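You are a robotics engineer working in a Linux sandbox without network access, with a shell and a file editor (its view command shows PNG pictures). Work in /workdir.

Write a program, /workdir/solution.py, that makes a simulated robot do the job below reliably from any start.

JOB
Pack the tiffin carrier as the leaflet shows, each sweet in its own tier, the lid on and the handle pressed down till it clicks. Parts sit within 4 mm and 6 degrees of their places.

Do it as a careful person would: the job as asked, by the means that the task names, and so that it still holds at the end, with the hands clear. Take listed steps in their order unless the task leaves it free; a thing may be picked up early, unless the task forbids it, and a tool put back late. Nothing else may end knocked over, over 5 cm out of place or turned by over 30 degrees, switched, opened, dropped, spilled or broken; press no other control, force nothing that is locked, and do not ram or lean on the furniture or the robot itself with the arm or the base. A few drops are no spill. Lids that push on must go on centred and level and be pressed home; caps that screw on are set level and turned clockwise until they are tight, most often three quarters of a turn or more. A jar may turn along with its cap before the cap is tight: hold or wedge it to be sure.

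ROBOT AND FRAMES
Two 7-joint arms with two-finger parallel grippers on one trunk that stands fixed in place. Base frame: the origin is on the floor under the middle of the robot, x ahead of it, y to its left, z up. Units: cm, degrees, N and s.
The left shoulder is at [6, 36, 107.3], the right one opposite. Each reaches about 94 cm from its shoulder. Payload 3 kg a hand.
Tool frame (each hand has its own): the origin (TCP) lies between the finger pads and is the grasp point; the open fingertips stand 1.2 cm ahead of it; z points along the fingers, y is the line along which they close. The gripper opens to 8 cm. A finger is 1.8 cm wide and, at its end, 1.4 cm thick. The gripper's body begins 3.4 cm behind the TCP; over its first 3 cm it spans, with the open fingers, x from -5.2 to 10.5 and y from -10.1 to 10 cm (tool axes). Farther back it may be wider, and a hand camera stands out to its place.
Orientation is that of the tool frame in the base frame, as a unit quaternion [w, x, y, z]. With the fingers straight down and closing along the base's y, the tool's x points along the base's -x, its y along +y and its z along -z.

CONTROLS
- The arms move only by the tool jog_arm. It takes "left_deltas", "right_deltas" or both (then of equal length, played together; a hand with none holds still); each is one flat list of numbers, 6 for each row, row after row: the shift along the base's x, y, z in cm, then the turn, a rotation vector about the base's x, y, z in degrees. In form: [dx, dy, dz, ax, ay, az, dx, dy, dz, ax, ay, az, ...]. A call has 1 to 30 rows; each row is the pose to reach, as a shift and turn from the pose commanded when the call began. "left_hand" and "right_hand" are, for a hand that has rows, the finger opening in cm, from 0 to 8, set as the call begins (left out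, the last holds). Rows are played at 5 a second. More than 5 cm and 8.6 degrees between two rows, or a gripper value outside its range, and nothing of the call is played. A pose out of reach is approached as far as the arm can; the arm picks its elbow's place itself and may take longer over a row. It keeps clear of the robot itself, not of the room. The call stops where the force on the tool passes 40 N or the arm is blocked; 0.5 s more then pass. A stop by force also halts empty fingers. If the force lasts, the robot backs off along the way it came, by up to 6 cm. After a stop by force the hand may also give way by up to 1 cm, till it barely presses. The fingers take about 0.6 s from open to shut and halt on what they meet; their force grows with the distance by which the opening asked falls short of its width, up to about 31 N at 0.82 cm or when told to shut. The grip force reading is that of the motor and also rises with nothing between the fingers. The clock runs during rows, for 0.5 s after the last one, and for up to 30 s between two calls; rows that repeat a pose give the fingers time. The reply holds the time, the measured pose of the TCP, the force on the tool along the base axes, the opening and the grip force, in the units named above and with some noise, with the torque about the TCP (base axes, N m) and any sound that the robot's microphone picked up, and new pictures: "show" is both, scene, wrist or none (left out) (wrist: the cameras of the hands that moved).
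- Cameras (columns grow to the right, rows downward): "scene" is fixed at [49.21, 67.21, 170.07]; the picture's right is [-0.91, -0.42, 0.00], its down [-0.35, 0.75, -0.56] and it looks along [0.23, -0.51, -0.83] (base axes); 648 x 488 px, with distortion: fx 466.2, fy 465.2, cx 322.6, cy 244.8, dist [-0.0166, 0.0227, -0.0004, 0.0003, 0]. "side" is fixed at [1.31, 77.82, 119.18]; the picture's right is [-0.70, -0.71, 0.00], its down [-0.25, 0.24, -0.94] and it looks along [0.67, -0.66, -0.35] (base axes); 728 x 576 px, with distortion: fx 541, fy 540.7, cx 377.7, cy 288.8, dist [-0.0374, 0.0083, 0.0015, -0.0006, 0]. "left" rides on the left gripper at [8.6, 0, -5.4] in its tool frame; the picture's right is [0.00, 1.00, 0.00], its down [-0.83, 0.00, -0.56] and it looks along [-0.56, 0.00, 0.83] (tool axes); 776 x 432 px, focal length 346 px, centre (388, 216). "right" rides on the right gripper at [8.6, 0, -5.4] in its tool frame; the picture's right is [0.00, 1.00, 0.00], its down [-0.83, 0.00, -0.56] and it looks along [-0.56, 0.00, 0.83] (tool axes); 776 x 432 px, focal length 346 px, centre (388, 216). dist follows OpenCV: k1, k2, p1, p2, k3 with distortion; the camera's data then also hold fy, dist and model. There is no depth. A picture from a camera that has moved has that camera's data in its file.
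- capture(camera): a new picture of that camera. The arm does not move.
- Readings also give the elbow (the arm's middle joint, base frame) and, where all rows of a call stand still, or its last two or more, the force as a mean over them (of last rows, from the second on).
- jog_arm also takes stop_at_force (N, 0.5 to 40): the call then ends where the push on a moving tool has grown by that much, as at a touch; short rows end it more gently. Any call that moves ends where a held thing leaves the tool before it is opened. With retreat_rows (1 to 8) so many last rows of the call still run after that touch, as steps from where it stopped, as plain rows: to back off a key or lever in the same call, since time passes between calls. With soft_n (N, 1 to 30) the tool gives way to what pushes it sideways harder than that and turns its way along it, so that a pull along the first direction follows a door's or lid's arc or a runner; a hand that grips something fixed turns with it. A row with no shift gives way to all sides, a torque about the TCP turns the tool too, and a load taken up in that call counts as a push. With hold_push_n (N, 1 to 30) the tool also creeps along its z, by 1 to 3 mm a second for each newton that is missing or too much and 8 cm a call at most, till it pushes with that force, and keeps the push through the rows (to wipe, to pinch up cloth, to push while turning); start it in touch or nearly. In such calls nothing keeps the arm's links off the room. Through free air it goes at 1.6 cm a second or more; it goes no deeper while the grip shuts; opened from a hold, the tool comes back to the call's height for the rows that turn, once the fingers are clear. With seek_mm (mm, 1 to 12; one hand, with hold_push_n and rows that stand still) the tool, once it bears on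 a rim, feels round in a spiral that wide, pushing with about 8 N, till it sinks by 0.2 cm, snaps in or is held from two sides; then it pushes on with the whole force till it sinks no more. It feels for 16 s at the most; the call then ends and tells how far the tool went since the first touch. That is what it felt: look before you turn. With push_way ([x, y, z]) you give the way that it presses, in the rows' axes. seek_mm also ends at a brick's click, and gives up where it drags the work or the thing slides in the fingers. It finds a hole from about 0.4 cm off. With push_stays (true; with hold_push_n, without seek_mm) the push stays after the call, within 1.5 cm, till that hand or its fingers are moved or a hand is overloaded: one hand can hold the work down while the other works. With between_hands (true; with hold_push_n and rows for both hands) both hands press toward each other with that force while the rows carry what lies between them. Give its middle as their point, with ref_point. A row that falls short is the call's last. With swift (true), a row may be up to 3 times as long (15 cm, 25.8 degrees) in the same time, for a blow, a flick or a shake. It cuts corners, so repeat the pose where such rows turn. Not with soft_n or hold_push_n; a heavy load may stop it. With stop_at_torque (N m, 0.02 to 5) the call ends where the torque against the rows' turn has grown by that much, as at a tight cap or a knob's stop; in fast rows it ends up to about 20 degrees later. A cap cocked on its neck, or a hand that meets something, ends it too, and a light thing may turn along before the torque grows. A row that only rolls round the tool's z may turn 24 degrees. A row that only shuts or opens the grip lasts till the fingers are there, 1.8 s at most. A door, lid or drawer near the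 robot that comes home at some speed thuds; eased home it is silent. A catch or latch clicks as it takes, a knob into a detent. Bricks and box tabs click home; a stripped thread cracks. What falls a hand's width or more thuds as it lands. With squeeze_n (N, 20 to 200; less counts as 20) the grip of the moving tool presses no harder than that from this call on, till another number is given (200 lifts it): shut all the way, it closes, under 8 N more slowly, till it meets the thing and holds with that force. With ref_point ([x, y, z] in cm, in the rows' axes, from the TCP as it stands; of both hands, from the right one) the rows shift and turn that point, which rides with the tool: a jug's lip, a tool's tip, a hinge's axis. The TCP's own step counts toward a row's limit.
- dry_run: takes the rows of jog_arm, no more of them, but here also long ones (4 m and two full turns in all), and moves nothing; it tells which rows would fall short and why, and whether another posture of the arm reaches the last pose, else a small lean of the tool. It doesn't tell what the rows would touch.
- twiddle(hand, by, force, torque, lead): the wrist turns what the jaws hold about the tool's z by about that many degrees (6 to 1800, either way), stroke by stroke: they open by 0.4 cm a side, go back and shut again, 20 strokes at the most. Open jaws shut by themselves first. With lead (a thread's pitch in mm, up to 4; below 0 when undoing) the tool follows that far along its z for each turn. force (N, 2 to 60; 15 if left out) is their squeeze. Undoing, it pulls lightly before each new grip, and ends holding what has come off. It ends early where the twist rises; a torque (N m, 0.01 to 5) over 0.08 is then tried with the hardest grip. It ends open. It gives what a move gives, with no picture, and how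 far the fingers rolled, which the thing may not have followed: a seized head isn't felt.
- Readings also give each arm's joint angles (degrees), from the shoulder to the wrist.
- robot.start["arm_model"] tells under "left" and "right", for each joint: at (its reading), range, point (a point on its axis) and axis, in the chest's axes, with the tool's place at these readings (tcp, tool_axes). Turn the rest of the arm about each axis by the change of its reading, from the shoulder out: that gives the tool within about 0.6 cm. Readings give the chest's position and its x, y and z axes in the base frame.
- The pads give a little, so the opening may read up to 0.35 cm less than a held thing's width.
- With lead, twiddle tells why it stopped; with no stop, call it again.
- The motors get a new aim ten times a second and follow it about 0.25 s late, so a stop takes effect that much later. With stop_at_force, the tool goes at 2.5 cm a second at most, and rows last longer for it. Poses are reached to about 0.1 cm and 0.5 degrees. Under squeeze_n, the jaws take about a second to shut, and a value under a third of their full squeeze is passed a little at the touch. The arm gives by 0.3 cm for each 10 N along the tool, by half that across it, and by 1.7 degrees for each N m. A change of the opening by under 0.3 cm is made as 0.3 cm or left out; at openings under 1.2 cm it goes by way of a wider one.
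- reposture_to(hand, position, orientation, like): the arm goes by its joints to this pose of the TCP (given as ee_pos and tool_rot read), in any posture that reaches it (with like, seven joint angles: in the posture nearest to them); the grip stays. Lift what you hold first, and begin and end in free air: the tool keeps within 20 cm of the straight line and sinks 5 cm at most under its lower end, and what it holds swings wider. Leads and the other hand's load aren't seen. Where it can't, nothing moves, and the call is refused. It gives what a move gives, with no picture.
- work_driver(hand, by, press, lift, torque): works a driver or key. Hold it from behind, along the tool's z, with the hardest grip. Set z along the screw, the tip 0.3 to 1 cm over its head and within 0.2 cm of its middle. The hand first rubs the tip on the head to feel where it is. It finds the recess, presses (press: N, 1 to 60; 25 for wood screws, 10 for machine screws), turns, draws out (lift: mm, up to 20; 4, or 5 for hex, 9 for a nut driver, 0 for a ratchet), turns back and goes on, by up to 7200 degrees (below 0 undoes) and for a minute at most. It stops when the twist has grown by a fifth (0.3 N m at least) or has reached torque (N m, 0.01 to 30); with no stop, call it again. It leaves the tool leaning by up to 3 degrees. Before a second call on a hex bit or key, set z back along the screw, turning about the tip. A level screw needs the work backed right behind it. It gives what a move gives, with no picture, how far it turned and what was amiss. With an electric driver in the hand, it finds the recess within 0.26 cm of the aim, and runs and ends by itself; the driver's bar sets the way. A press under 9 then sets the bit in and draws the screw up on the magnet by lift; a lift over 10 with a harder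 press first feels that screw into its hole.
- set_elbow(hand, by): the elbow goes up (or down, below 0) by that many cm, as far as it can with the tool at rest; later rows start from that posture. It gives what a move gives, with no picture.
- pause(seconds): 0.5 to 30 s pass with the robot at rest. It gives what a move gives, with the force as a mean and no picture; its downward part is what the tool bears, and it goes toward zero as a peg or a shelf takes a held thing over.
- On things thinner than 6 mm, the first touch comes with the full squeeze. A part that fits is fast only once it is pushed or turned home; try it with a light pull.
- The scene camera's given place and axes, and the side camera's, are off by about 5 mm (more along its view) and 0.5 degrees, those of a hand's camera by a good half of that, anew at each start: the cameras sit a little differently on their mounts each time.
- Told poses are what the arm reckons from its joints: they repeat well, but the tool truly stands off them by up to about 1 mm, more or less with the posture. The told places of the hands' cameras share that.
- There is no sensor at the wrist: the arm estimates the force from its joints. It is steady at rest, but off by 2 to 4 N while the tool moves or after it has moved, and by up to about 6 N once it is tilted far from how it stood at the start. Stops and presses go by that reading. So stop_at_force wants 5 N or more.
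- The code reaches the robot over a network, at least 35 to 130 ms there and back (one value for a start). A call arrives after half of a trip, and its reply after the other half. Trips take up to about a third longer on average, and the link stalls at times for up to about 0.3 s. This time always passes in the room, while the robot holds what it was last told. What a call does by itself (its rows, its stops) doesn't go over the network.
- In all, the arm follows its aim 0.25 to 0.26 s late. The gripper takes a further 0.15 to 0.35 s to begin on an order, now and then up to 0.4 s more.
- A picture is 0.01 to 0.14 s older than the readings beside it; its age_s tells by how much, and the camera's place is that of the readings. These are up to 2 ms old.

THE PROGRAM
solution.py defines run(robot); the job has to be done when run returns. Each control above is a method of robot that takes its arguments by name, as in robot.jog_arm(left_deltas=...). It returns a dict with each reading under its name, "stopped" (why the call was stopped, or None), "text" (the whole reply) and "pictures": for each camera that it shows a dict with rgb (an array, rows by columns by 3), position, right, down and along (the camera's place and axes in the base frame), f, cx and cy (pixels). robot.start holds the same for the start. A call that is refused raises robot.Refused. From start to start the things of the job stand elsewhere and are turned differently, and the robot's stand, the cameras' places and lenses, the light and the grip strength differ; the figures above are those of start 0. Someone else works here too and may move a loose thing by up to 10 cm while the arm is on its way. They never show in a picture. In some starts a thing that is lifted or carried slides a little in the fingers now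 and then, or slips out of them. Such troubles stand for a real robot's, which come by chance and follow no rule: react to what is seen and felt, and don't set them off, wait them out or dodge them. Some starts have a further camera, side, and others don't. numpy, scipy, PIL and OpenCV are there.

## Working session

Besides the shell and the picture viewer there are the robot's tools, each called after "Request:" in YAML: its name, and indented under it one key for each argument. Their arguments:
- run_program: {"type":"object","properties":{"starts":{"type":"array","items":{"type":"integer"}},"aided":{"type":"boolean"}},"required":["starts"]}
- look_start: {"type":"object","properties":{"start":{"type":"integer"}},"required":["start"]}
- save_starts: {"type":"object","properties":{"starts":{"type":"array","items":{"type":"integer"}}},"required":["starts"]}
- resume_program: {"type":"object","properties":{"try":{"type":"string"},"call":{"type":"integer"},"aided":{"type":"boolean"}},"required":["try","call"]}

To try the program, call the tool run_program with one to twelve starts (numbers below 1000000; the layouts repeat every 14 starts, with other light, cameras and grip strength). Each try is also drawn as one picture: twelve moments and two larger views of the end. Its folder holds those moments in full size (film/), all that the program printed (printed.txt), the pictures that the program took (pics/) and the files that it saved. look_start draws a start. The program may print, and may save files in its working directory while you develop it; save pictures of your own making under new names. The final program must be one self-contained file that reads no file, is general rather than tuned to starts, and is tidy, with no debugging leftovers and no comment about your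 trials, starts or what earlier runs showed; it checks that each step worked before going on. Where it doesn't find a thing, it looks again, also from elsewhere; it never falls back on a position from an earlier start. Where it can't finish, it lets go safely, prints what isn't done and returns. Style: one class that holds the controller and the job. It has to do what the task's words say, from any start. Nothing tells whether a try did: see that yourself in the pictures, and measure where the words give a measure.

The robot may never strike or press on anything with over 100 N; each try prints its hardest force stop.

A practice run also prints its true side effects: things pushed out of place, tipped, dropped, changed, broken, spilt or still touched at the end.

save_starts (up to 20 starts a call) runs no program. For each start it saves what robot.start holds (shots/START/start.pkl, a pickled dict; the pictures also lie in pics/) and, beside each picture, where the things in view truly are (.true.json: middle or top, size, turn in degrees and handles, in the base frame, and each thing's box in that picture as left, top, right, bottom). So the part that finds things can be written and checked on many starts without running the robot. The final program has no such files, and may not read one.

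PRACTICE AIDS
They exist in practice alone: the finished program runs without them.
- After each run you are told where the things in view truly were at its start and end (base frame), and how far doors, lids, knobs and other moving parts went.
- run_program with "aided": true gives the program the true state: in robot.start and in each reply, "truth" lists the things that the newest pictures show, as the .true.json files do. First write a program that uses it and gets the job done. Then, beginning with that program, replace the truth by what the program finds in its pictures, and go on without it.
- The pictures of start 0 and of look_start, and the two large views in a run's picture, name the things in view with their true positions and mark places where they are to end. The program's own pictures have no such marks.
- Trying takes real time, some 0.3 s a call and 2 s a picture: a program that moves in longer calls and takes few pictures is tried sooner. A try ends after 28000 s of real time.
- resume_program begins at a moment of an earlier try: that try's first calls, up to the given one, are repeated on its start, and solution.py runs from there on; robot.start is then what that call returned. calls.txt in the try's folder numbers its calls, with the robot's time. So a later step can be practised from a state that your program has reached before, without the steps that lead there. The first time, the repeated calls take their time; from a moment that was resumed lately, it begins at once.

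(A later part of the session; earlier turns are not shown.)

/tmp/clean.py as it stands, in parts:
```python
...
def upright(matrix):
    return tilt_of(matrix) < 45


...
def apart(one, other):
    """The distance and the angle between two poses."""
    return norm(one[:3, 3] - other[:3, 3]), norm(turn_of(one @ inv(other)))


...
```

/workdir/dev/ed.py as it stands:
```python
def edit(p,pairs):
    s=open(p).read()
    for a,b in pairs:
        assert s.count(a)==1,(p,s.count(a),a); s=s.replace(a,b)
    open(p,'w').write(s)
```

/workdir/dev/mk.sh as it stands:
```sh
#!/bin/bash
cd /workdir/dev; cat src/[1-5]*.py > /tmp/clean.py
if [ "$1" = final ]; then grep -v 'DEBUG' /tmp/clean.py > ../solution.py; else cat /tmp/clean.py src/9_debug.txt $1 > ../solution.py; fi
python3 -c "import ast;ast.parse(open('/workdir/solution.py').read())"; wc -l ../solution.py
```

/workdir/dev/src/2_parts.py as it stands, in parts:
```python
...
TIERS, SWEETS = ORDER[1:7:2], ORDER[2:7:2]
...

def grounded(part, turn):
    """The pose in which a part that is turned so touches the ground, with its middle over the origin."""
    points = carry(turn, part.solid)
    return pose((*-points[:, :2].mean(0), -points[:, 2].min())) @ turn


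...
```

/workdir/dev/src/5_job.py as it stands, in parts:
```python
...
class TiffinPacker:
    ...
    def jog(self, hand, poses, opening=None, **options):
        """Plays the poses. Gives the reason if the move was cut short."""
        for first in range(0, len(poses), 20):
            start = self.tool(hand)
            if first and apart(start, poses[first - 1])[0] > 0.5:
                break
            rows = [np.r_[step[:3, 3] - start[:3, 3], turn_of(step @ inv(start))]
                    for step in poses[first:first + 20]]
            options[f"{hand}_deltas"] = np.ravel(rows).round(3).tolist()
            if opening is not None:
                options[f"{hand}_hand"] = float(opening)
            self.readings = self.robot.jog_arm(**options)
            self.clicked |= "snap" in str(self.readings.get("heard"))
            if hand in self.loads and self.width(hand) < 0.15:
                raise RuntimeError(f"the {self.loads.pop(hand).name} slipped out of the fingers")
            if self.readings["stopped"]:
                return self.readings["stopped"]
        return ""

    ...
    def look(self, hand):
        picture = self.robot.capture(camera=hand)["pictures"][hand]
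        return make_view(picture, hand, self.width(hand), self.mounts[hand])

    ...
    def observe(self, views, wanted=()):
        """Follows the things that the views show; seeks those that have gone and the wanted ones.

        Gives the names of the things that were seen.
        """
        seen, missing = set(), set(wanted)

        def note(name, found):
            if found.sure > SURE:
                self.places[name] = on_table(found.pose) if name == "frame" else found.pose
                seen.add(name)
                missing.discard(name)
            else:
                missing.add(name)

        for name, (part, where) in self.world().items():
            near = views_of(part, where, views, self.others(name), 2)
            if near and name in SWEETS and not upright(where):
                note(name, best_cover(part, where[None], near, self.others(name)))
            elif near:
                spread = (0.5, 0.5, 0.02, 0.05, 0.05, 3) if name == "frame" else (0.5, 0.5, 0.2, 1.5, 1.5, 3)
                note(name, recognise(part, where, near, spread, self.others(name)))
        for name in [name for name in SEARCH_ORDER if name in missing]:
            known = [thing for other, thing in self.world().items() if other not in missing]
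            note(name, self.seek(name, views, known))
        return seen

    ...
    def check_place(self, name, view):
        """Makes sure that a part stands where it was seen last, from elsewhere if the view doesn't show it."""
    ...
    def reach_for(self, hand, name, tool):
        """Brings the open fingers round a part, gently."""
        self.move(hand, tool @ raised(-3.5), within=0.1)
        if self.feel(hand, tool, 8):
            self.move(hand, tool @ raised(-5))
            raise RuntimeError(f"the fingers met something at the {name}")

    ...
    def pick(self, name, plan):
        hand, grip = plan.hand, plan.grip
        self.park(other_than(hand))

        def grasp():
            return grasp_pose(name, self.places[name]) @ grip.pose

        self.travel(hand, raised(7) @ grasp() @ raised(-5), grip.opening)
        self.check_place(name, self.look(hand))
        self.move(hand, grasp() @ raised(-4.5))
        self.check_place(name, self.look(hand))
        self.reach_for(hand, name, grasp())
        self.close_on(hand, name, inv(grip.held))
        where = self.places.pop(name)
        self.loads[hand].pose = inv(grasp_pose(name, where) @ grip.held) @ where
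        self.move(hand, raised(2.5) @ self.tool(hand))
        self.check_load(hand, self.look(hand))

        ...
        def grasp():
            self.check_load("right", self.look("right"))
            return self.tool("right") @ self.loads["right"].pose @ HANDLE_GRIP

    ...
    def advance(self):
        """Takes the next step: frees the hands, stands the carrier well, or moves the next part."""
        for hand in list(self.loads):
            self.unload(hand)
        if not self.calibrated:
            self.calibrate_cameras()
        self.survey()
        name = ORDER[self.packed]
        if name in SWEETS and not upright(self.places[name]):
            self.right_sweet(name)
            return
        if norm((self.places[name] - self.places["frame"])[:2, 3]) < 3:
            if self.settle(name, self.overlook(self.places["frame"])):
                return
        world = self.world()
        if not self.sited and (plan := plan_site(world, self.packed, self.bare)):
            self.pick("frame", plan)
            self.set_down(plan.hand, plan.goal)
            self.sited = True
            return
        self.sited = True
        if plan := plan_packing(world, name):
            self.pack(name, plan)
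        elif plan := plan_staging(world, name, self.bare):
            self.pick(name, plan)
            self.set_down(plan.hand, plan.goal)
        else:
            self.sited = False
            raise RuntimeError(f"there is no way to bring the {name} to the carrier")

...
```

```bash
cd /workdir/dev; python3 - <<'E'
from ed import edit
edit('src/2_parts.py',[('''def grounded(part, turn):''','''def overturned(name, where):
    return name in SWEETS and not upright(where)


def grounded(part, turn):''')])
edit('src/5_job.py',[('''            if near and name in SWEETS and not upright(where):''','''            if near and overturned(name, where):'''),
('''        self.check_place(name, self.look(hand))
        self.reach_for(hand, name, grasp())''','''        if not overturned(name, self.places[name]):  # coloured areas can't be judged from so near
            self.check_place(name, self.look(hand))
        self.reach_for(hand, name, grasp())'''),
('''        if name in SWEETS and not upright(self.places[name]):''','''        if overturned(name, self.places[name]):''')])
E
./mk.sh x_tip.txt; grep -v '^   c\|REPOST\|conveyed' ../runs/049_start106/log.txt | grep -B8 -A6 "custard slipped" | cut -c1-170;  grep -v '^   c\|REPOST\|conveyed' ../runs/049_start107/log.txt | grep -B4 -A3 "TROUBLE" | cut -c1-170
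```

```text
1659 ../solution.py
PICK c673 coconut custard right cost 3.4 lean 0 yaw 322.5 slant 0 from [ 68.11 -34.89  72.21] to [58.  7. 72.]
  obs c677 coconut custard err[ 0.12 -0.03  0.1 ] yaw0.0 tilt0.9/0  
  obs c679 coconut custard err[ 0.1  -0.05 -0.05] yaw0.0 tilt0.1/0  
   forces c686 4.65 [2.0, 1.5, 1.5]
  load c688 coconut custard sup 0.63/0.63 n52 d [ 0.01  0.   -0.17] [-0.  -0.6 -0. ] err[0.08 0.06 0.12] yaw0.0 tilt1.0/0
   forces c691 4.65 [2.4, 1.1, 2.0]
  load c693 coconut custard sup 0.17/0.17 n48 d [0.   0.   0.08] [0. 0. 0.] err[-0.57  2.85  1.47] yaw0.0 tilt0.4/0
   forces c696 4.59 [0.1, 0.1, 0.1]
TROUBLE c697 the coconut custard slipped out of the fingers
PICK c702 coconut custard left cost 1.1 lean 0 yaw 292.5 slant 0 from [63.2  -0.03 72.29] to [75.23 23.06 82.52]
  obs c706 coconut custard err[ 0.02 -0.32 -0.16] yaw0.0 tilt2.3/0  
  obs c708 coconut custard err[ 0.01 -0.24  0.05] yaw0.0 tilt0.6/0  
   forces c714 4.62 [2.4, 1.9, 2.1]
  load c716 coconut custard sup 0.64/0.64 n50 d [-0.    0.01  0.12] [-0.1  0.  -0. ] err[ 0.01 -0.22 -0.1 ] yaw0.0 tilt0.5/0
   forces c719 4.62 [1.9, 1.6, 2.7]
  lowered [ 0.   -0.01  0.03]
PICK c137 palm cake right cost 3.5 lean 0 yaw 322.5 slant 0 from [ 67.78 -39.1   72.02] to [72.  5. 72.]
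  obs c141 palm cake err[ 0.06 -0.02  0.05] yaw0.0 tilt0.2/0  
  obs c143 palm cake err[-0.05  0.08  0.2 ] yaw0.0 tilt0.8/0 MOVED ['palm cake 5.0'] 
TROUBLE c143 the palm cake isn't where it was
PICK c148 palm cake right cost 3.3 lean 0 yaw 7.5 slant 0 from [ 72.76 -39.05  72.16] to [72.  5. 72.]
  obs c152 palm cake err[0.02 0.01 0.12] yaw0.0 tilt0.2/0  
  obs c154 palm cake err[0.02 0.04 0.12] yaw0.0 tilt0.1/0  
```

Request:
run_program:
  starts: [108,109,110,111,112,113]
  aided: true

```text
start 108: the program ran to its end; ended at 823 s after 628 calls; force stops 0; side effects: none; picture: runs/050_start108/film.png
truly, at the start (base frame, cm): tiffin frame middle [66.1, 7.8, 80.7], turned -154.0 degrees; green tiffin tier middle [85.9, 32.8, 74.6], turned -133.0 degrees; palm cake middle [67.2, -24.3, 74.4], turned -167.0 degrees; yellow tiffin tier middle [64.5, 30.7, 74.6], turned 106.0 degrees; cotton cake middle [80.6, 18.9, 73.6], turned -113.0 degrees; blue tiffin tier middle [86.2, -8.6, 74.6], turned 135.0 degrees; coconut custard middle [76.2, -26.5, 73.6], turned -65.0 degrees; tiffin lid middle [66.4, 51.5, 73.8], turned -4.0 degrees; tiffin handle middle [91.0, -28.6, 73.3], turned -147.0 degrees; sweets board middle [64.2, -14.9, 72.4], turned -87.0 degrees
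truly, at the end (base frame, cm): tiffin frame middle [63.9, 4.0, 80.7], turned -90.0 degrees; green tiffin tier middle [63.9, 3.9, 74.9], turned 90.0 degrees; palm cake middle [64.1, 3.9, 74.5], turned 156.0 degrees; yellow tiffin tier middle [64.0, 3.9, 79.7], turned 90.0 degrees; cotton cake middle [64.0, 3.9, 79.3], turned 75.0 degrees; blue tiffin tier middle [64.0, 3.9, 84.5], turned 90.0 degrees; coconut custard middle [64.1, 3.9, 84.1], turned -170.0 degrees; tiffin lid middle [64.0, 3.8, 88.3], turned -34.0 degrees; tiffin handle middle [63.9, 4.0, 91.5], turned -90.0 degrees
The carrier is packed and its handle has clicked.

start 109: the program ran to its end; ended at 1187 s after 836 calls; force stops 0; side effects: none; picture: runs/050_start109/film.png
truly, at the start (base frame, cm): tiffin frame middle [75.6, 15.6, 80.7], turned -82.0 degrees; green tiffin tier middle [90.4, 23.9, 74.6], turned -93.0 degrees; palm cake middle [61.1, 2.8, 74.1], turned -87.0 degrees; yellow tiffin tier middle [67.6, 33.6, 74.6], turned 13.0 degrees; cotton cake middle [63.7, 18.6, 73.6], turned -6.0 degrees; blue tiffin tier middle [78.7, -9.1, 74.6], turned 177.0 degrees; coconut custard middle [77.0, 1.6, 73.6], turned 81.0 degrees; tiffin lid middle [77.7, 52.9, 73.8], turned -75.0 degrees; tiffin handle middle [76.9, -27.9, 73.3], turned 116.0 degrees; sweets board middle [64.5, -10.0, 72.4], turned -90.0 degrees
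truly, at the end (base frame, cm): tiffin frame middle [65.0, 66.8, 80.7], turned -90.0 degrees; green tiffin tier middle [65.0, 66.8, 74.9], turned -90.0 degrees; palm cake middle [65.1, 66.9, 74.5], turned 128.0 degrees; yellow tiffin tier middle [65.0, 66.8, 79.7], turned -90.0 degrees; cotton cake middle [65.1, 66.9, 79.4], turned 30.0 degrees; blue tiffin tier middle [65.0, 66.7, 84.5], turned 90.0 degrees; coconut custard middle [65.0, 66.7, 84.1], turned -10.0 degrees; tiffin lid middle [64.9, 66.8, 88.3], turned -60.0 degrees; tiffin handle middle [65.0, 66.8, 91.5], turned -90.0 degrees
Trouble: the palm cake isn't where it was.
Trouble: the coconut custard slipped out of the fingers.
The carrier is packed and its handle has clicked.

start 110: the program ran to its end; ended at 1041 s after 723 calls; force stops 0; side effects: none; picture: runs/050_start110/film.png
truly, at the start (base frame, cm): tiffin frame middle [65.0, 27.8, 80.7], turned -30.0 degrees; green tiffin tier middle [91.7, 30.4, 74.6], turned -87.0 degrees; palm cake middle [68.6, -33.7, 73.6], turned -34.0 degrees; yellow tiffin tier middle [63.3, 5.8, 74.6], turned -85.0 degrees; cotton cake middle [78.5, 13.0, 73.6], turned -46.0 degrees; blue tiffin tier middle [88.3, -8.4, 74.6], turned -24.0 degrees; coconut custard middle [70.5, -16.6, 74.2], turned -49.0 degrees; tiffin lid middle [76.6, 52.1, 73.8], turned -150.0 degrees; tiffin handle middle [84.0, -25.5, 73.3], turned -22.0 degrees; sweets board middle [65.4, -14.9, 72.4], turned -90.0 degrees
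truly, at the end (base frame, cm): tiffin frame middle [65.0, 27.9, 80.7], turned -29.0 degrees; green tiffin tier middle [65.0, 28.0, 74.9], turned -29.0 degrees; palm cake middle [65.1, 28.0, 74.5], turned -161.0 degrees; yellow tiffin tier middle [65.0, 28.0, 79.7], turned -29.0 degrees; cotton cake middle [65.0, 28.0, 79.3], turned 100.0 degrees; blue tiffin tier middle [65.0, 28.0, 84.5], turned -29.0 degrees; coconut custard middle [64.9, 28.1, 84.1], turned 167.0 degrees; tiffin lid middle [65.1, 28.0, 88.3], turned -164.0 degrees; tiffin handle middle [65.0, 27.9, 91.5], turned -29.0 degrees
Trouble: the green tier isn't where it was.
Trouble: the green tier slipped out of the fingers.
Trouble: the palm cake isn't where it was.
The carrier is packed and its handle has clicked.

start 111: the program ran to its end; ended at 968 s after 656 calls; force stops 0; side effects: none; picture: runs/050_start111/film.png
truly, at the start (base frame, cm): tiffin frame middle [78.6, 12.2, 80.7], turned 47.0 degrees; green tiffin tier middle [82.8, 31.8, 74.6], turned -144.0 degrees; palm cake middle [58.3, -25.1, 74.0], turned 174.0 degrees; yellow tiffin tier middle [64.1, 32.8, 74.6], turned -112.0 degrees; cotton cake middle [64.4, 0.7, 73.6], turned 74.0 degrees; blue tiffin tier middle [77.7, -11.4, 74.6], turned -108.0 degrees; coconut custard middle [62.3, 11.5, 73.6], turned -7.0 degrees; tiffin lid middle [83.5, 54.7, 73.8], turned -96.0 degrees; tiffin handle middle [91.1, -30.9, 73.3], turned 140.0 degrees; sweets board middle [64.5, -15.0, 72.4], turned -90.0 degrees
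truly, at the end (base frame, cm): tiffin frame middle [78.6, 12.2, 80.7], turned 48.0 degrees; green tiffin tier middle [78.6, 12.2, 74.9], turned -132.0 degrees; palm cake middle [78.7, 12.2, 74.5], turned -5.0 degrees; yellow tiffin tier middle [78.6, 12.1, 79.7], turned -132.0 degrees; cotton cake middle [78.8, 12.1, 79.3], turned 90.0 degrees; blue tiffin tier middle [78.6, 12.2, 84.5], turned -132.0 degrees; coconut custard middle [78.7, 12.2, 84.1], turned -84.0 degrees; tiffin lid middle [78.6, 12.2, 88.3], turned -153.0 degrees; tiffin handle middle [78.6, 12.2, 91.5], turned -132.0 degrees
Trouble: the green tier slipped out of the fingers.
Trouble: the cotton cake slipped out of the fingers.
Trouble: row 1 steps farther than a row can; nothing moved.
The carrier is packed and its handle has clicked.

start 112: the program ran to its end; ended at 926 s after 667 calls; force stops 0; side effects: none; picture: runs/050_start112/film.png
truly, at the start (base frame, cm): tiffin frame middle [76.3, 3.9, 80.7], turned -92.0 degrees; green tiffin tier middle [88.2, 30.6, 74.6], turned -96.0 degrees; palm cake middle [61.5, -35.6, 73.6], turned 131.0 degrees; yellow tiffin tier middle [69.9, 22.8, 74.6], turned -180.0 degrees; cotton cake middle [61.1, -12.4, 74.4], turned 113.0 degrees; blue tiffin tier middle [81.3, -14.1, 74.6], turned -152.0 degrees; coconut custard middle [60.8, -21.0, 74.4], turned 173.0 degrees; tiffin lid middle [72.7, 51.1, 73.8], turned -52.0 degrees; tiffin handle middle [81.3, -33.6, 73.3], turned -150.0 degrees; sweets board middle [63.6, -18.4, 72.4], turned -104.0 degrees
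truly, at the end (base frame, cm): tiffin frame middle [71.0, 2.8, 80.7], turned -91.0 degrees; green tiffin tier middle [71.0, 2.9, 74.9], turned 89.0 degrees; palm cake middle [70.9, 2.9, 74.5], turned -152.0 degrees; yellow tiffin tier middle [71.0, 2.9, 79.7], turned -91.0 degrees; cotton cake middle [71.2, 2.8, 79.3], turned -151.0 degrees; blue tiffin tier middle [70.9, 2.9, 84.5], turned -91.0 degrees; coconut custard middle [70.9, 2.9, 84.1], turned -83.0 degrees; tiffin lid middle [70.9, 3.0, 88.3], turned -83.0 degrees; tiffin handle middle [71.0, 2.8, 91.5], turned -91.0 degrees
The carrier is packed and its handle has clicked.

start 113: the program ran to its end; ended at 811 s after 576 calls; force stops 0; side effects: none; picture: runs/050_start113/film.png
truly, at the start (base frame, cm): tiffin frame middle [71.6, 10.5, 80.7], turned 84.0 degrees; green tiffin tier middle [84.0, 28.2, 74.6], turned -108.0 degrees; palm cake middle [62.9, -25.4, 74.1], turned 52.0 degrees; yellow tiffin tier middle [64.8, 41.8, 74.6], turned -78.0 degrees; cotton cake middle [61.8, -14.0, 74.4], turned 171.0 degrees; blue tiffin tier middle [85.4, -3.4, 74.6], turned -86.0 degrees; coconut custard middle [66.4, 25.8, 73.6], turned 72.0 degrees; tiffin lid middle [82.1, 48.7, 73.8], turned 146.0 degrees; tiffin handle middle [78.5, -21.3, 73.3], turned 161.0 degrees; sweets board middle [62.4, -12.6, 72.4], turned -84.0 degrees
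truly, at the end (base frame, cm): tiffin frame middle [63.6, 13.8, 80.7], turned 87.0 degrees; green tiffin tier middle [63.6, 13.8, 74.9], turned 86.0 degrees; palm cake middle [63.7, 13.9, 74.5], turned -33.0 degrees; yellow tiffin tier middle [63.6, 13.8, 79.7], turned -94.0 degrees; cotton cake middle [63.6, 13.9, 79.3], turned 121.0 degrees; blue tiffin tier middle [63.6, 13.8, 84.5], turned -93.0 degrees; coconut custard middle [63.6, 13.8, 84.1], turned -124.0 degrees; tiffin lid middle [63.6, 13.9, 88.3], turned 115.0 degrees; tiffin handle middle [63.6, 13.8, 91.5], turned -94.0 degrees
Trouble: the frame isn't where it was.
The carrier is packed and its handle has clicked.
```

```bash
cd /workdir/runs; grep -c TIPPED 050*/log.txt; grep -h "TIPPED.* 180\|NO TIP" 050*/log.txt | wc -l; grep -B9 -A8 "row 1 steps" 050_start111/log.txt | cut -c1-330; echo; grep -v '^   c' 050_start113/log.txt | grep -B5 -A3 TROUBLE | cut -c1-170
```

```text
050_start108/log.txt:3
050_start109/log.txt:4
050_start110/log.txt:4
050_start111/log.txt:3
050_start112/log.txt:5
050_start113/log.txt:4
10
   closed 4.6 3.99
   forces c462 4.59 [1.1, 0.1, 1.7]
   c463 t680 l [62.41, 11.59, 74.71] F [1.4, 0.9, -1.2] w 6.6 6.6 0.1  
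   c464 t682 l [62.41, 11.59, 74.72] F [1.5, 0.8, -0.8] w 4.5 4.38 3.6 stopped in row 1 (left hand): the held thing  
   closed 4.5 4.38
   forces c467 4.35 [3.0, 3.2, 3.0]
  load c469 coconut custard sup 0.60/0.60 n42 d [0.   0.   0.08] [ 0.2  0.6 -0.3] err[ 0.   -0.02 -0.08] yaw0.0 tilt0.6/0
   forces c472 4.35 [2.9, 3.0, 3.3]
   c475 t702 l [63.43, 25.07, 77.68] F [0.0, -0.5, -2.9] w None 4.35 3.1   [-19.6, 47.7, 39.9, 127.5, 45.1, -32.3, 119.7] w 13 (row 13: joint 6, 7 at its end (1 is at the shoulder); short by 0.2 cm and 4.0 degrees) right_ee_pos: [44.05, -43.82, 108.04] right_tool_rot: [0.001, -0.001, 1.0, 0.001] right_contact_force: [-2.1, -0.2,
TROUBLE c475 row 1 steps farther than a row can; nothing moved
  conveyed c477-484 31s
   c485 t736 l [71.56, 35.46, 75.2] F [1.3, 0.2, -0.2] w None 4.35 3.2  
  lowered [-0.01 -0.02 -0.02]
   c486 t738 l [71.56, 35.47, 75.21] F [1.3, 0.2, 0.1] w 6.35 6.36 0.0  
  obs c492 coconut custard err[0.23 0.02 0.25] yaw0.0 tilt53.3/73 MOVED ['coconut custard 1.1'] 
PICK c495 coconut custard left cost 6.5 lean 30 yaw 0 slant 0 from [70.55 36.89 73.91] to [67.51 36.49 72.78]
  obs c499 coconut custard err[0.06 0.02 0.1 ] yaw0.0 tilt73.0/73  
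   c502 t762 l [72.18, 35.4, 74.61] F [2.2, -0.7, 0.6] w None 6.57 0.1  

  obs c18 frame err[-0.   -0.04  0.05] yaw0.0 tilt0.0/0 MOVED ['coconut custard 1.5'] 
PICK c18 frame left cost 1.2 lean 0 yaw -90 slant 0 from [71.6  10.46 72.  ] to [68.  8. 72.]
  obs c21 frame err[-0.01  0.07  0.05] yaw0.1 tilt0.0/0  
  obs c23 frame err[ 0.28 -0.02 -0.05] yaw0.3 tilt0.0/0 MOVED ['frame 4.8'] 
TROUBLE c23 the frame isn't where it was
  obs c28 frame err[-0.06  0.04  0.05] yaw-0.0 tilt0.0/0 MOVED ['frame 4.0'] 
PICK c28 green tier left cost 0.7 lean 0 yaw 0 slant 0 from [84.17 28.23 71.86] to [63.44 13.84 72.32]
  obs c32 green tier err[ 0.02  0.09 -0.01] yaw-0.1 tilt0.2/0  
```

```bash
cd /workdir/dev; python3 - <<'E'
from ed import edit
edit('src/5_job.py',[('''            if first and apart(start, poses[first - 1])[0] > 0.5:
''','''            if first and np.greater(apart(start, poses[first - 1]), (0.5, 1)).any():
''')])
E
./mk.sh; rm -rf src_050; cp -r src src_050; cat chk.py | head -30; du -sh ../runs; df -h /workdir | tail -1
```

```text
1637 ../solution.py
import sys,glob,re,pickle,numpy as np
for d in sorted(glob.glob('/workdir/runs/%s_*'%sys.argv[1]),key=lambda d:int(d.split('start')[1])):
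    L=open(d+'/log.txt').read().split('\n'); print('==',d[14:],open(d+'/printed.txt').read().strip().split('\n')[-1],'picks',sum(l.startswith('PICK') for l in L),'centrings',sum('SEAT' in l for l in L)-9)
    for l in L:
        if l.startswith('TROUBLE') or 'TRUE-MOVE' in l and len(sys.argv)>2 or 'snap' in l or 'Error' in l or 'thud' in l: print('   ',l[:150])
        m=re.search(r'w 4.5 (\S+) (\S+)',l)
        if m and float(m[2])>7: print('    hard',l[:12],m[1],m[2])
13G	../runs
/dev/vda        252G   14G   68G  18% /
```

Request:
run_program:
  starts: [105,103,104,82]
  aided: true

```text
start 105: the program ran to its end; ended at 494 s after 344 calls; force stops 0; side effects: none; picture: runs/051_start105/film.png
truly, at the start (base frame, cm): tiffin frame middle [83.4, 18.8, 80.7], turned -110.0 degrees; green tiffin tier middle [85.2, 37.1, 74.6], turned 20.0 degrees; palm cake middle [63.1, 5.2, 73.6], turned -22.0 degrees; yellow tiffin tier middle [66.2, 29.1, 74.6], turned -68.0 degrees; cotton cake middle [71.6, 13.2, 73.6], turned 92.0 degrees; blue tiffin tier middle [87.0, -2.4, 74.6], turned -89.0 degrees; coconut custard middle [65.2, -10.0, 74.4], turned -42.0 degrees; tiffin lid middle [70.0, 55.9, 73.8], turned 119.0 degrees; tiffin handle middle [90.1, -20.8, 73.3], turned 1.0 degrees; sweets board middle [68.7, -12.4, 72.4], turned -79.0 degrees
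truly, at the end (base frame, cm): tiffin frame middle [72.0, 71.0, 80.7], turned -92.0 degrees; green tiffin tier middle [72.0, 70.9, 74.9], turned 88.0 degrees; palm cake middle [72.0, 70.8, 74.5], turned 111.0 degrees; yellow tiffin tier middle [72.0, 70.9, 79.7], turned -92.0 degrees; cotton cake middle [71.8, 71.0, 79.3], turned 151.0 degrees; blue tiffin tier middle [72.0, 70.9, 84.5], turned -92.0 degrees; coconut custard middle [71.9, 70.8, 84.1], turned -59.0 degrees; tiffin lid middle [71.9, 70.9, 88.3], turned 43.0 degrees; tiffin handle middle [72.0, 71.0, 91.5], turned -92.0 degrees
The carrier is packed and its handle has clicked.
MB 272 t 493.6 calls 344 packed 9

start 103: the program ran to its end; ended at 544 s after 369 calls; force stops 0; side effects: none; picture: runs/051_start103/film.png
truly, at the start (base frame, cm): tiffin frame middle [81.7, 13.3, 80.7], turned 107.0 degrees; green tiffin tier middle [82.9, 34.5, 74.6], turned 5.0 degrees; palm cake middle [67.9, 6.7, 73.6], turned 141.0 degrees; yellow tiffin tier middle [64.1, 23.4, 74.6], turned -36.0 degrees; cotton cake middle [57.7, -11.5, 73.6], turned -47.0 degrees; blue tiffin tier middle [79.2, -12.7, 74.6], turned -88.0 degrees; coconut custard middle [60.8, -22.6, 74.1], turned 69.0 degrees; tiffin lid middle [90.7, 50.8, 73.8], turned 180.0 degrees; tiffin handle middle [79.6, -30.0, 73.3], turned -148.0 degrees; sweets board middle [64.5, -10.0, 72.4], turned -90.0 degrees
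truly, at the end (base frame, cm): tiffin frame middle [66.9, 60.9, 80.7], turned 91.0 degrees; green tiffin tier middle [66.8, 60.9, 74.9], turned 91.0 degrees; palm cake middle [66.8, 60.9, 74.5], turned -129.0 degrees; yellow tiffin tier middle [66.8, 60.8, 79.7], turned -89.0 degrees; cotton cake middle [66.9, 60.8, 79.3], turned -15.0 degrees; blue tiffin tier middle [66.8, 61.0, 84.5], turned -90.0 degrees; coconut custard middle [66.8, 60.9, 84.1], turned 28.0 degrees; tiffin lid middle [66.9, 60.8, 88.3], turned -30.0 degrees; tiffin handle middle [66.9, 60.9, 91.5], turned -89.0 degrees
Trouble: the frame isn't where it was.
The carrier is packed and its handle has clicked.
MB 271 t 544.4 calls 369 packed 9

start 104: the program ran to its end; ended at 483 s after 342 calls; force stops 0; side effects: none; picture: runs/051_start104/film.png
truly, at the start (base frame, cm): tiffin frame middle [82.7, 10.3, 80.7], turned 100.0 degrees; green tiffin tier middle [85.9, 29.7, 74.6], turned 10.0 degrees; palm cake middle [65.7, -15.0, 74.4], turned 54.0 degrees; yellow tiffin tier middle [63.2, 28.7, 74.6], turned -121.0 degrees; cotton cake middle [62.8, 12.6, 73.6], turned 58.0 degrees; blue tiffin tier middle [79.8, -13.1, 74.6], turned -164.0 degrees; coconut custard middle [66.1, 3.9, 73.6], turned -127.0 degrees; tiffin lid middle [73.9, 48.9, 73.8], turned -48.0 degrees; tiffin handle middle [81.7, -33.7, 73.3], turned 8.0 degrees; sweets board middle [65.3, -16.1, 72.4], turned -90.0 degrees
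truly, at the end (base frame, cm): tiffin frame middle [66.2, 64.7, 80.7], turned 90.0 degrees; green tiffin tier middle [66.3, 64.7, 74.9], turned 90.0 degrees; palm cake middle [66.3, 64.8, 74.5], turned 127.0 degrees; yellow tiffin tier middle [66.3, 64.8, 79.7], turned -90.0 degrees; cotton cake middle [66.4, 64.7, 79.3], turned 116.0 degrees; blue tiffin tier middle [66.3, 64.7, 84.5], turned -90.0 degrees; coconut custard middle [66.2, 64.8, 84.1], turned 173.0 degrees; tiffin lid middle [66.3, 64.7, 88.3], turned -48.0 degrees; tiffin handle middle [66.2, 64.7, 91.5], turned -90.0 degrees
The carrier is packed and its handle has clicked.
MB 279 t 483.0 calls 342 packed 9

start 82: the program ran to its end; ended at 574 s after 400 calls; force stops 0; side effects: none; picture: runs/051_start82/film.png
truly, at the start (base frame, cm): tiffin frame middle [65.0, 27.8, 80.7], turned -30.0 degrees; green tiffin tier middle [91.7, 30.4, 74.6], turned -87.0 degrees; palm cake middle [68.6, -33.7, 73.6], turned -34.0 degrees; yellow tiffin tier middle [63.3, 5.8, 74.6], turned -85.0 degrees; cotton cake middle [78.5, 13.0, 73.6], turned -46.0 degrees; blue tiffin tier middle [88.3, -8.4, 74.6], turned -24.0 degrees; coconut custard middle [70.5, -16.6, 74.2], turned -49.0 degrees; tiffin lid middle [76.6, 52.1, 73.8], turned -150.0 degrees; tiffin handle middle [84.0, -25.5, 73.3], turned -22.0 degrees; sweets board middle [65.4, -14.9, 72.4], turned -90.0 degrees
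truly, at the end (base frame, cm): tiffin frame middle [64.9, 27.8, 80.7], turned -30.0 degrees; green tiffin tier middle [64.9, 27.8, 74.9], turned 150.0 degrees; palm cake middle [64.9, 27.8, 74.5], turned -80.0 degrees; yellow tiffin tier middle [64.9, 27.8, 79.7], turned -29.0 degrees; cotton cake middle [64.8, 27.7, 79.3], turned -22.0 degrees; blue tiffin tier middle [65.0, 27.9, 84.5], turned -30.0 degrees; coconut custard middle [64.9, 27.9, 84.1], turned -27.0 degrees; tiffin lid middle [64.9, 27.8, 88.3], turned -165.0 degrees; tiffin handle middle [64.9, 27.8, 91.5], turned -30.0 degrees
The carrier is packed and its handle has clicked.
MB 276 t 573.5 calls 400 packed 9
```

```bash
cd /workdir/runs; grep -v '^   c\|REPOST' 051_start103/log.txt | grep -B9 -A6 TROUBLE | cut -c1-170; echo; grep -h "UNSEEN" 051*/log.txt 050*/log.txt | cut -c1-120 | head -20; grep -v '^   c\|REPOST' 051_start105/log.txt | head -12 | cut -c1-160
```

```text
  obs c18 frame err[-0.1  -0.04  0.05] yaw-0.5 tilt0.0/0 MOVED ['green tier 1.1'] 
PICK c18 frame left cost 1.2 lean 0 yaw -90 slant 0 from [81.6  13.26 72.  ] to [67. 61. 72.]
  obs c21 frame err[-0.14  0.    0.05] yaw0.2 tilt0.0/0  
  obs c23 frame err[ 0.13  0.5  -0.05] yaw-0.1 tilt0.0/0 MOVED ['frame 5.3'] 
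TROUBLE c23 the frame isn't where it was
  obs c28 frame err[-0.14 -0.    0.05] yaw0.4 tilt0.0/0 MOVED ['frame 4.4'] 
PICK c28 frame left cost 1.2 lean 0 yaw -90 slant 0 from [78.66  4.   72.  ] to [67. 61. 72.]
  obs c31 frame err[-0.04  0.01  0.05] yaw0.5 tilt0.0/0  
  obs c33 frame err[-0.1   0.09  0.05] yaw0.6 tilt0.0/0  
  load c38 frame sup 0.91/0.91 n159 d [-0.16  0.02  0.05] [-0.2  0.   0.1] err[ 0.07  0.02 -0.08] yaw-0.2 tilt0.4/0
  conveyed c38-40 7s

  obs c292 frame UNSEEN  
  obs c303 frame UNSEEN  
  obs c434 coconut custard UNSEEN  MISS ['coconut custard']
PICK c18 frame left cost 1.8 lean 0 yaw -90 slant 0 from [83.34 18.61 72.  ] to [72. 71. 72.]
  obs c21 frame err[-0.   -0.15  0.05] yaw-0.5 tilt0.0/0  
  obs c23 frame err[ 0.   -0.06  0.05] yaw-0.3 tilt0.0/0  
  load c28 frame sup 0.95/0.95 n161 d [-0.06 -0.06 -0.06] [ 0.3  0.4 -0.2] err[ 0.04 -0.05 -0.04] yaw-0.2 tilt0.6/0
  conveyed c28-30 8s
  lowered [ 0.06  0.01 -0.  ]
PICK c38 green tier left cost 1.1 lean 0 yaw 0 slant 0 from [85.24 37.03 71.86] to [71.92 70.89 72.32]
  obs c42 green tier err[ 0.03 -0.04  0.02] yaw0.1 tilt0.2/0  
  obs c44 green tier err[ 0.06 -0.05  0.07] yaw-0.1 tilt0.4/0  
  load c49 green tier sup 0.85/0.85 n66 d [ 0.03 -0.07 -0.03] [-0.4 -0.1 -0.8] err[ 0.03 -0.05  0.02] yaw-0.4 tilt0.9/1
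  conveyed c49-51 6s
  load c53 green tier sup 0.67/0.79 n67 d [0.03 0.02 0.06] [-1.1 -0.3 -0.7] err[ 0.02  0.06 -0.06] yaw0.4 tilt1.1/0
```

```bash
cd /workdir/dev; ./mk.sh final; awk 'length>110{print FILENAME":"FNR": "length": "$0}' src/[1-5]*.py | grep -v DEBUG; python3 -m pyflakes ../solution.py 2>&1 | head; grep -h "TROUBLE" ../runs/0{20,24,25,37,45,49,50,51}_*/log.txt | sed 's/TROUBLE c[0-9]* //' | sort | uniq -c | sort -rn | head -30
```

```text
1556 ../solution.py
src/4_plan.py:225: 113:     """A pose near the tool's from which its camera sees the part past what is held, with that over the table."""
src/5_job.py:157: 111:         """Seeks a part on the table; the next one also overturned, in the carrier and leaning on something."""
src/5_job.py:237: 111:         """Makes sure that a part stands where it was seen last, from elsewhere if the view doesn't show it."""
python3.13: No module named pyflakes
     23 the palm cake isn't where it was
     17 the frame is nowhere to be seen
     15 the frame isn't where it was
     10 the cotton cake isn't where it was
      9 the left arm does not get to its pose
      7 the green tier slipped out of the fingers
      5 the coconut custard slipped out of the fingers
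      4 the lid slipped out of the fingers
      4 the handle slipped out of the fingers
      4 the green tier isn't where it was
      3 the carrier isn't where it was
      3 the blue tier slipped out of the fingers
      2 the lid isn't where it was
      2 the cotton cake slipped out of the fingers
      2 the blue tier isn't where it was
      2 the blue tier doesn't go down all the way
      1 there is no way to bring the palm cake to the carrier
      1 the palm cake isn't seen in the carrier
      1 the handle doesn't sit right
      1 the frame slipped out of the fingers
      1 the coconut custard isn't where it was
      1 the coconut custard isn't seen in the carrier
      1 the coconut custard doesn't go down all the way
      1 row 1 steps farther than a row can; nothing moved
```

```bash
cd /workdir/dev; grep -c "frame is nowhere" ../runs/0{20,24,25,37,45,49,50,51}_*/log.txt | grep -v ":0"; python3 - <<'E'
from ed import edit
edit('src/4_plan.py',[('''    """A pose near the tool's from which its camera sees the part past what is held, with that over the table."""''','''    """A pose near the tool's from which its camera sees the part. What it holds stays over the table."""''')])
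edit('src/5_job.py',[('''        """Seeks a part on the table; the next one also overturned, in the carrier and leaning on something."""''','''        """Seeks a part on the table; the next to be packed also overturned, in the carrier or leaning."""'''),
('''        """Makes sure that a part stands where it was seen last, from elsewhere if the view doesn't show it."""''','''        """Makes sure that a part is where it was seen last; looks from elsewhere if it isn't in view."""''')])
E
./mk.sh; rm -rf ../runs/00[1-8]_* ../runs/01[0-9]_*/pics 2>/dev/null
```

```text
../runs/024_start43/log.txt:9
../runs/024_start46/log.txt:8
1637 ../solution.py
```

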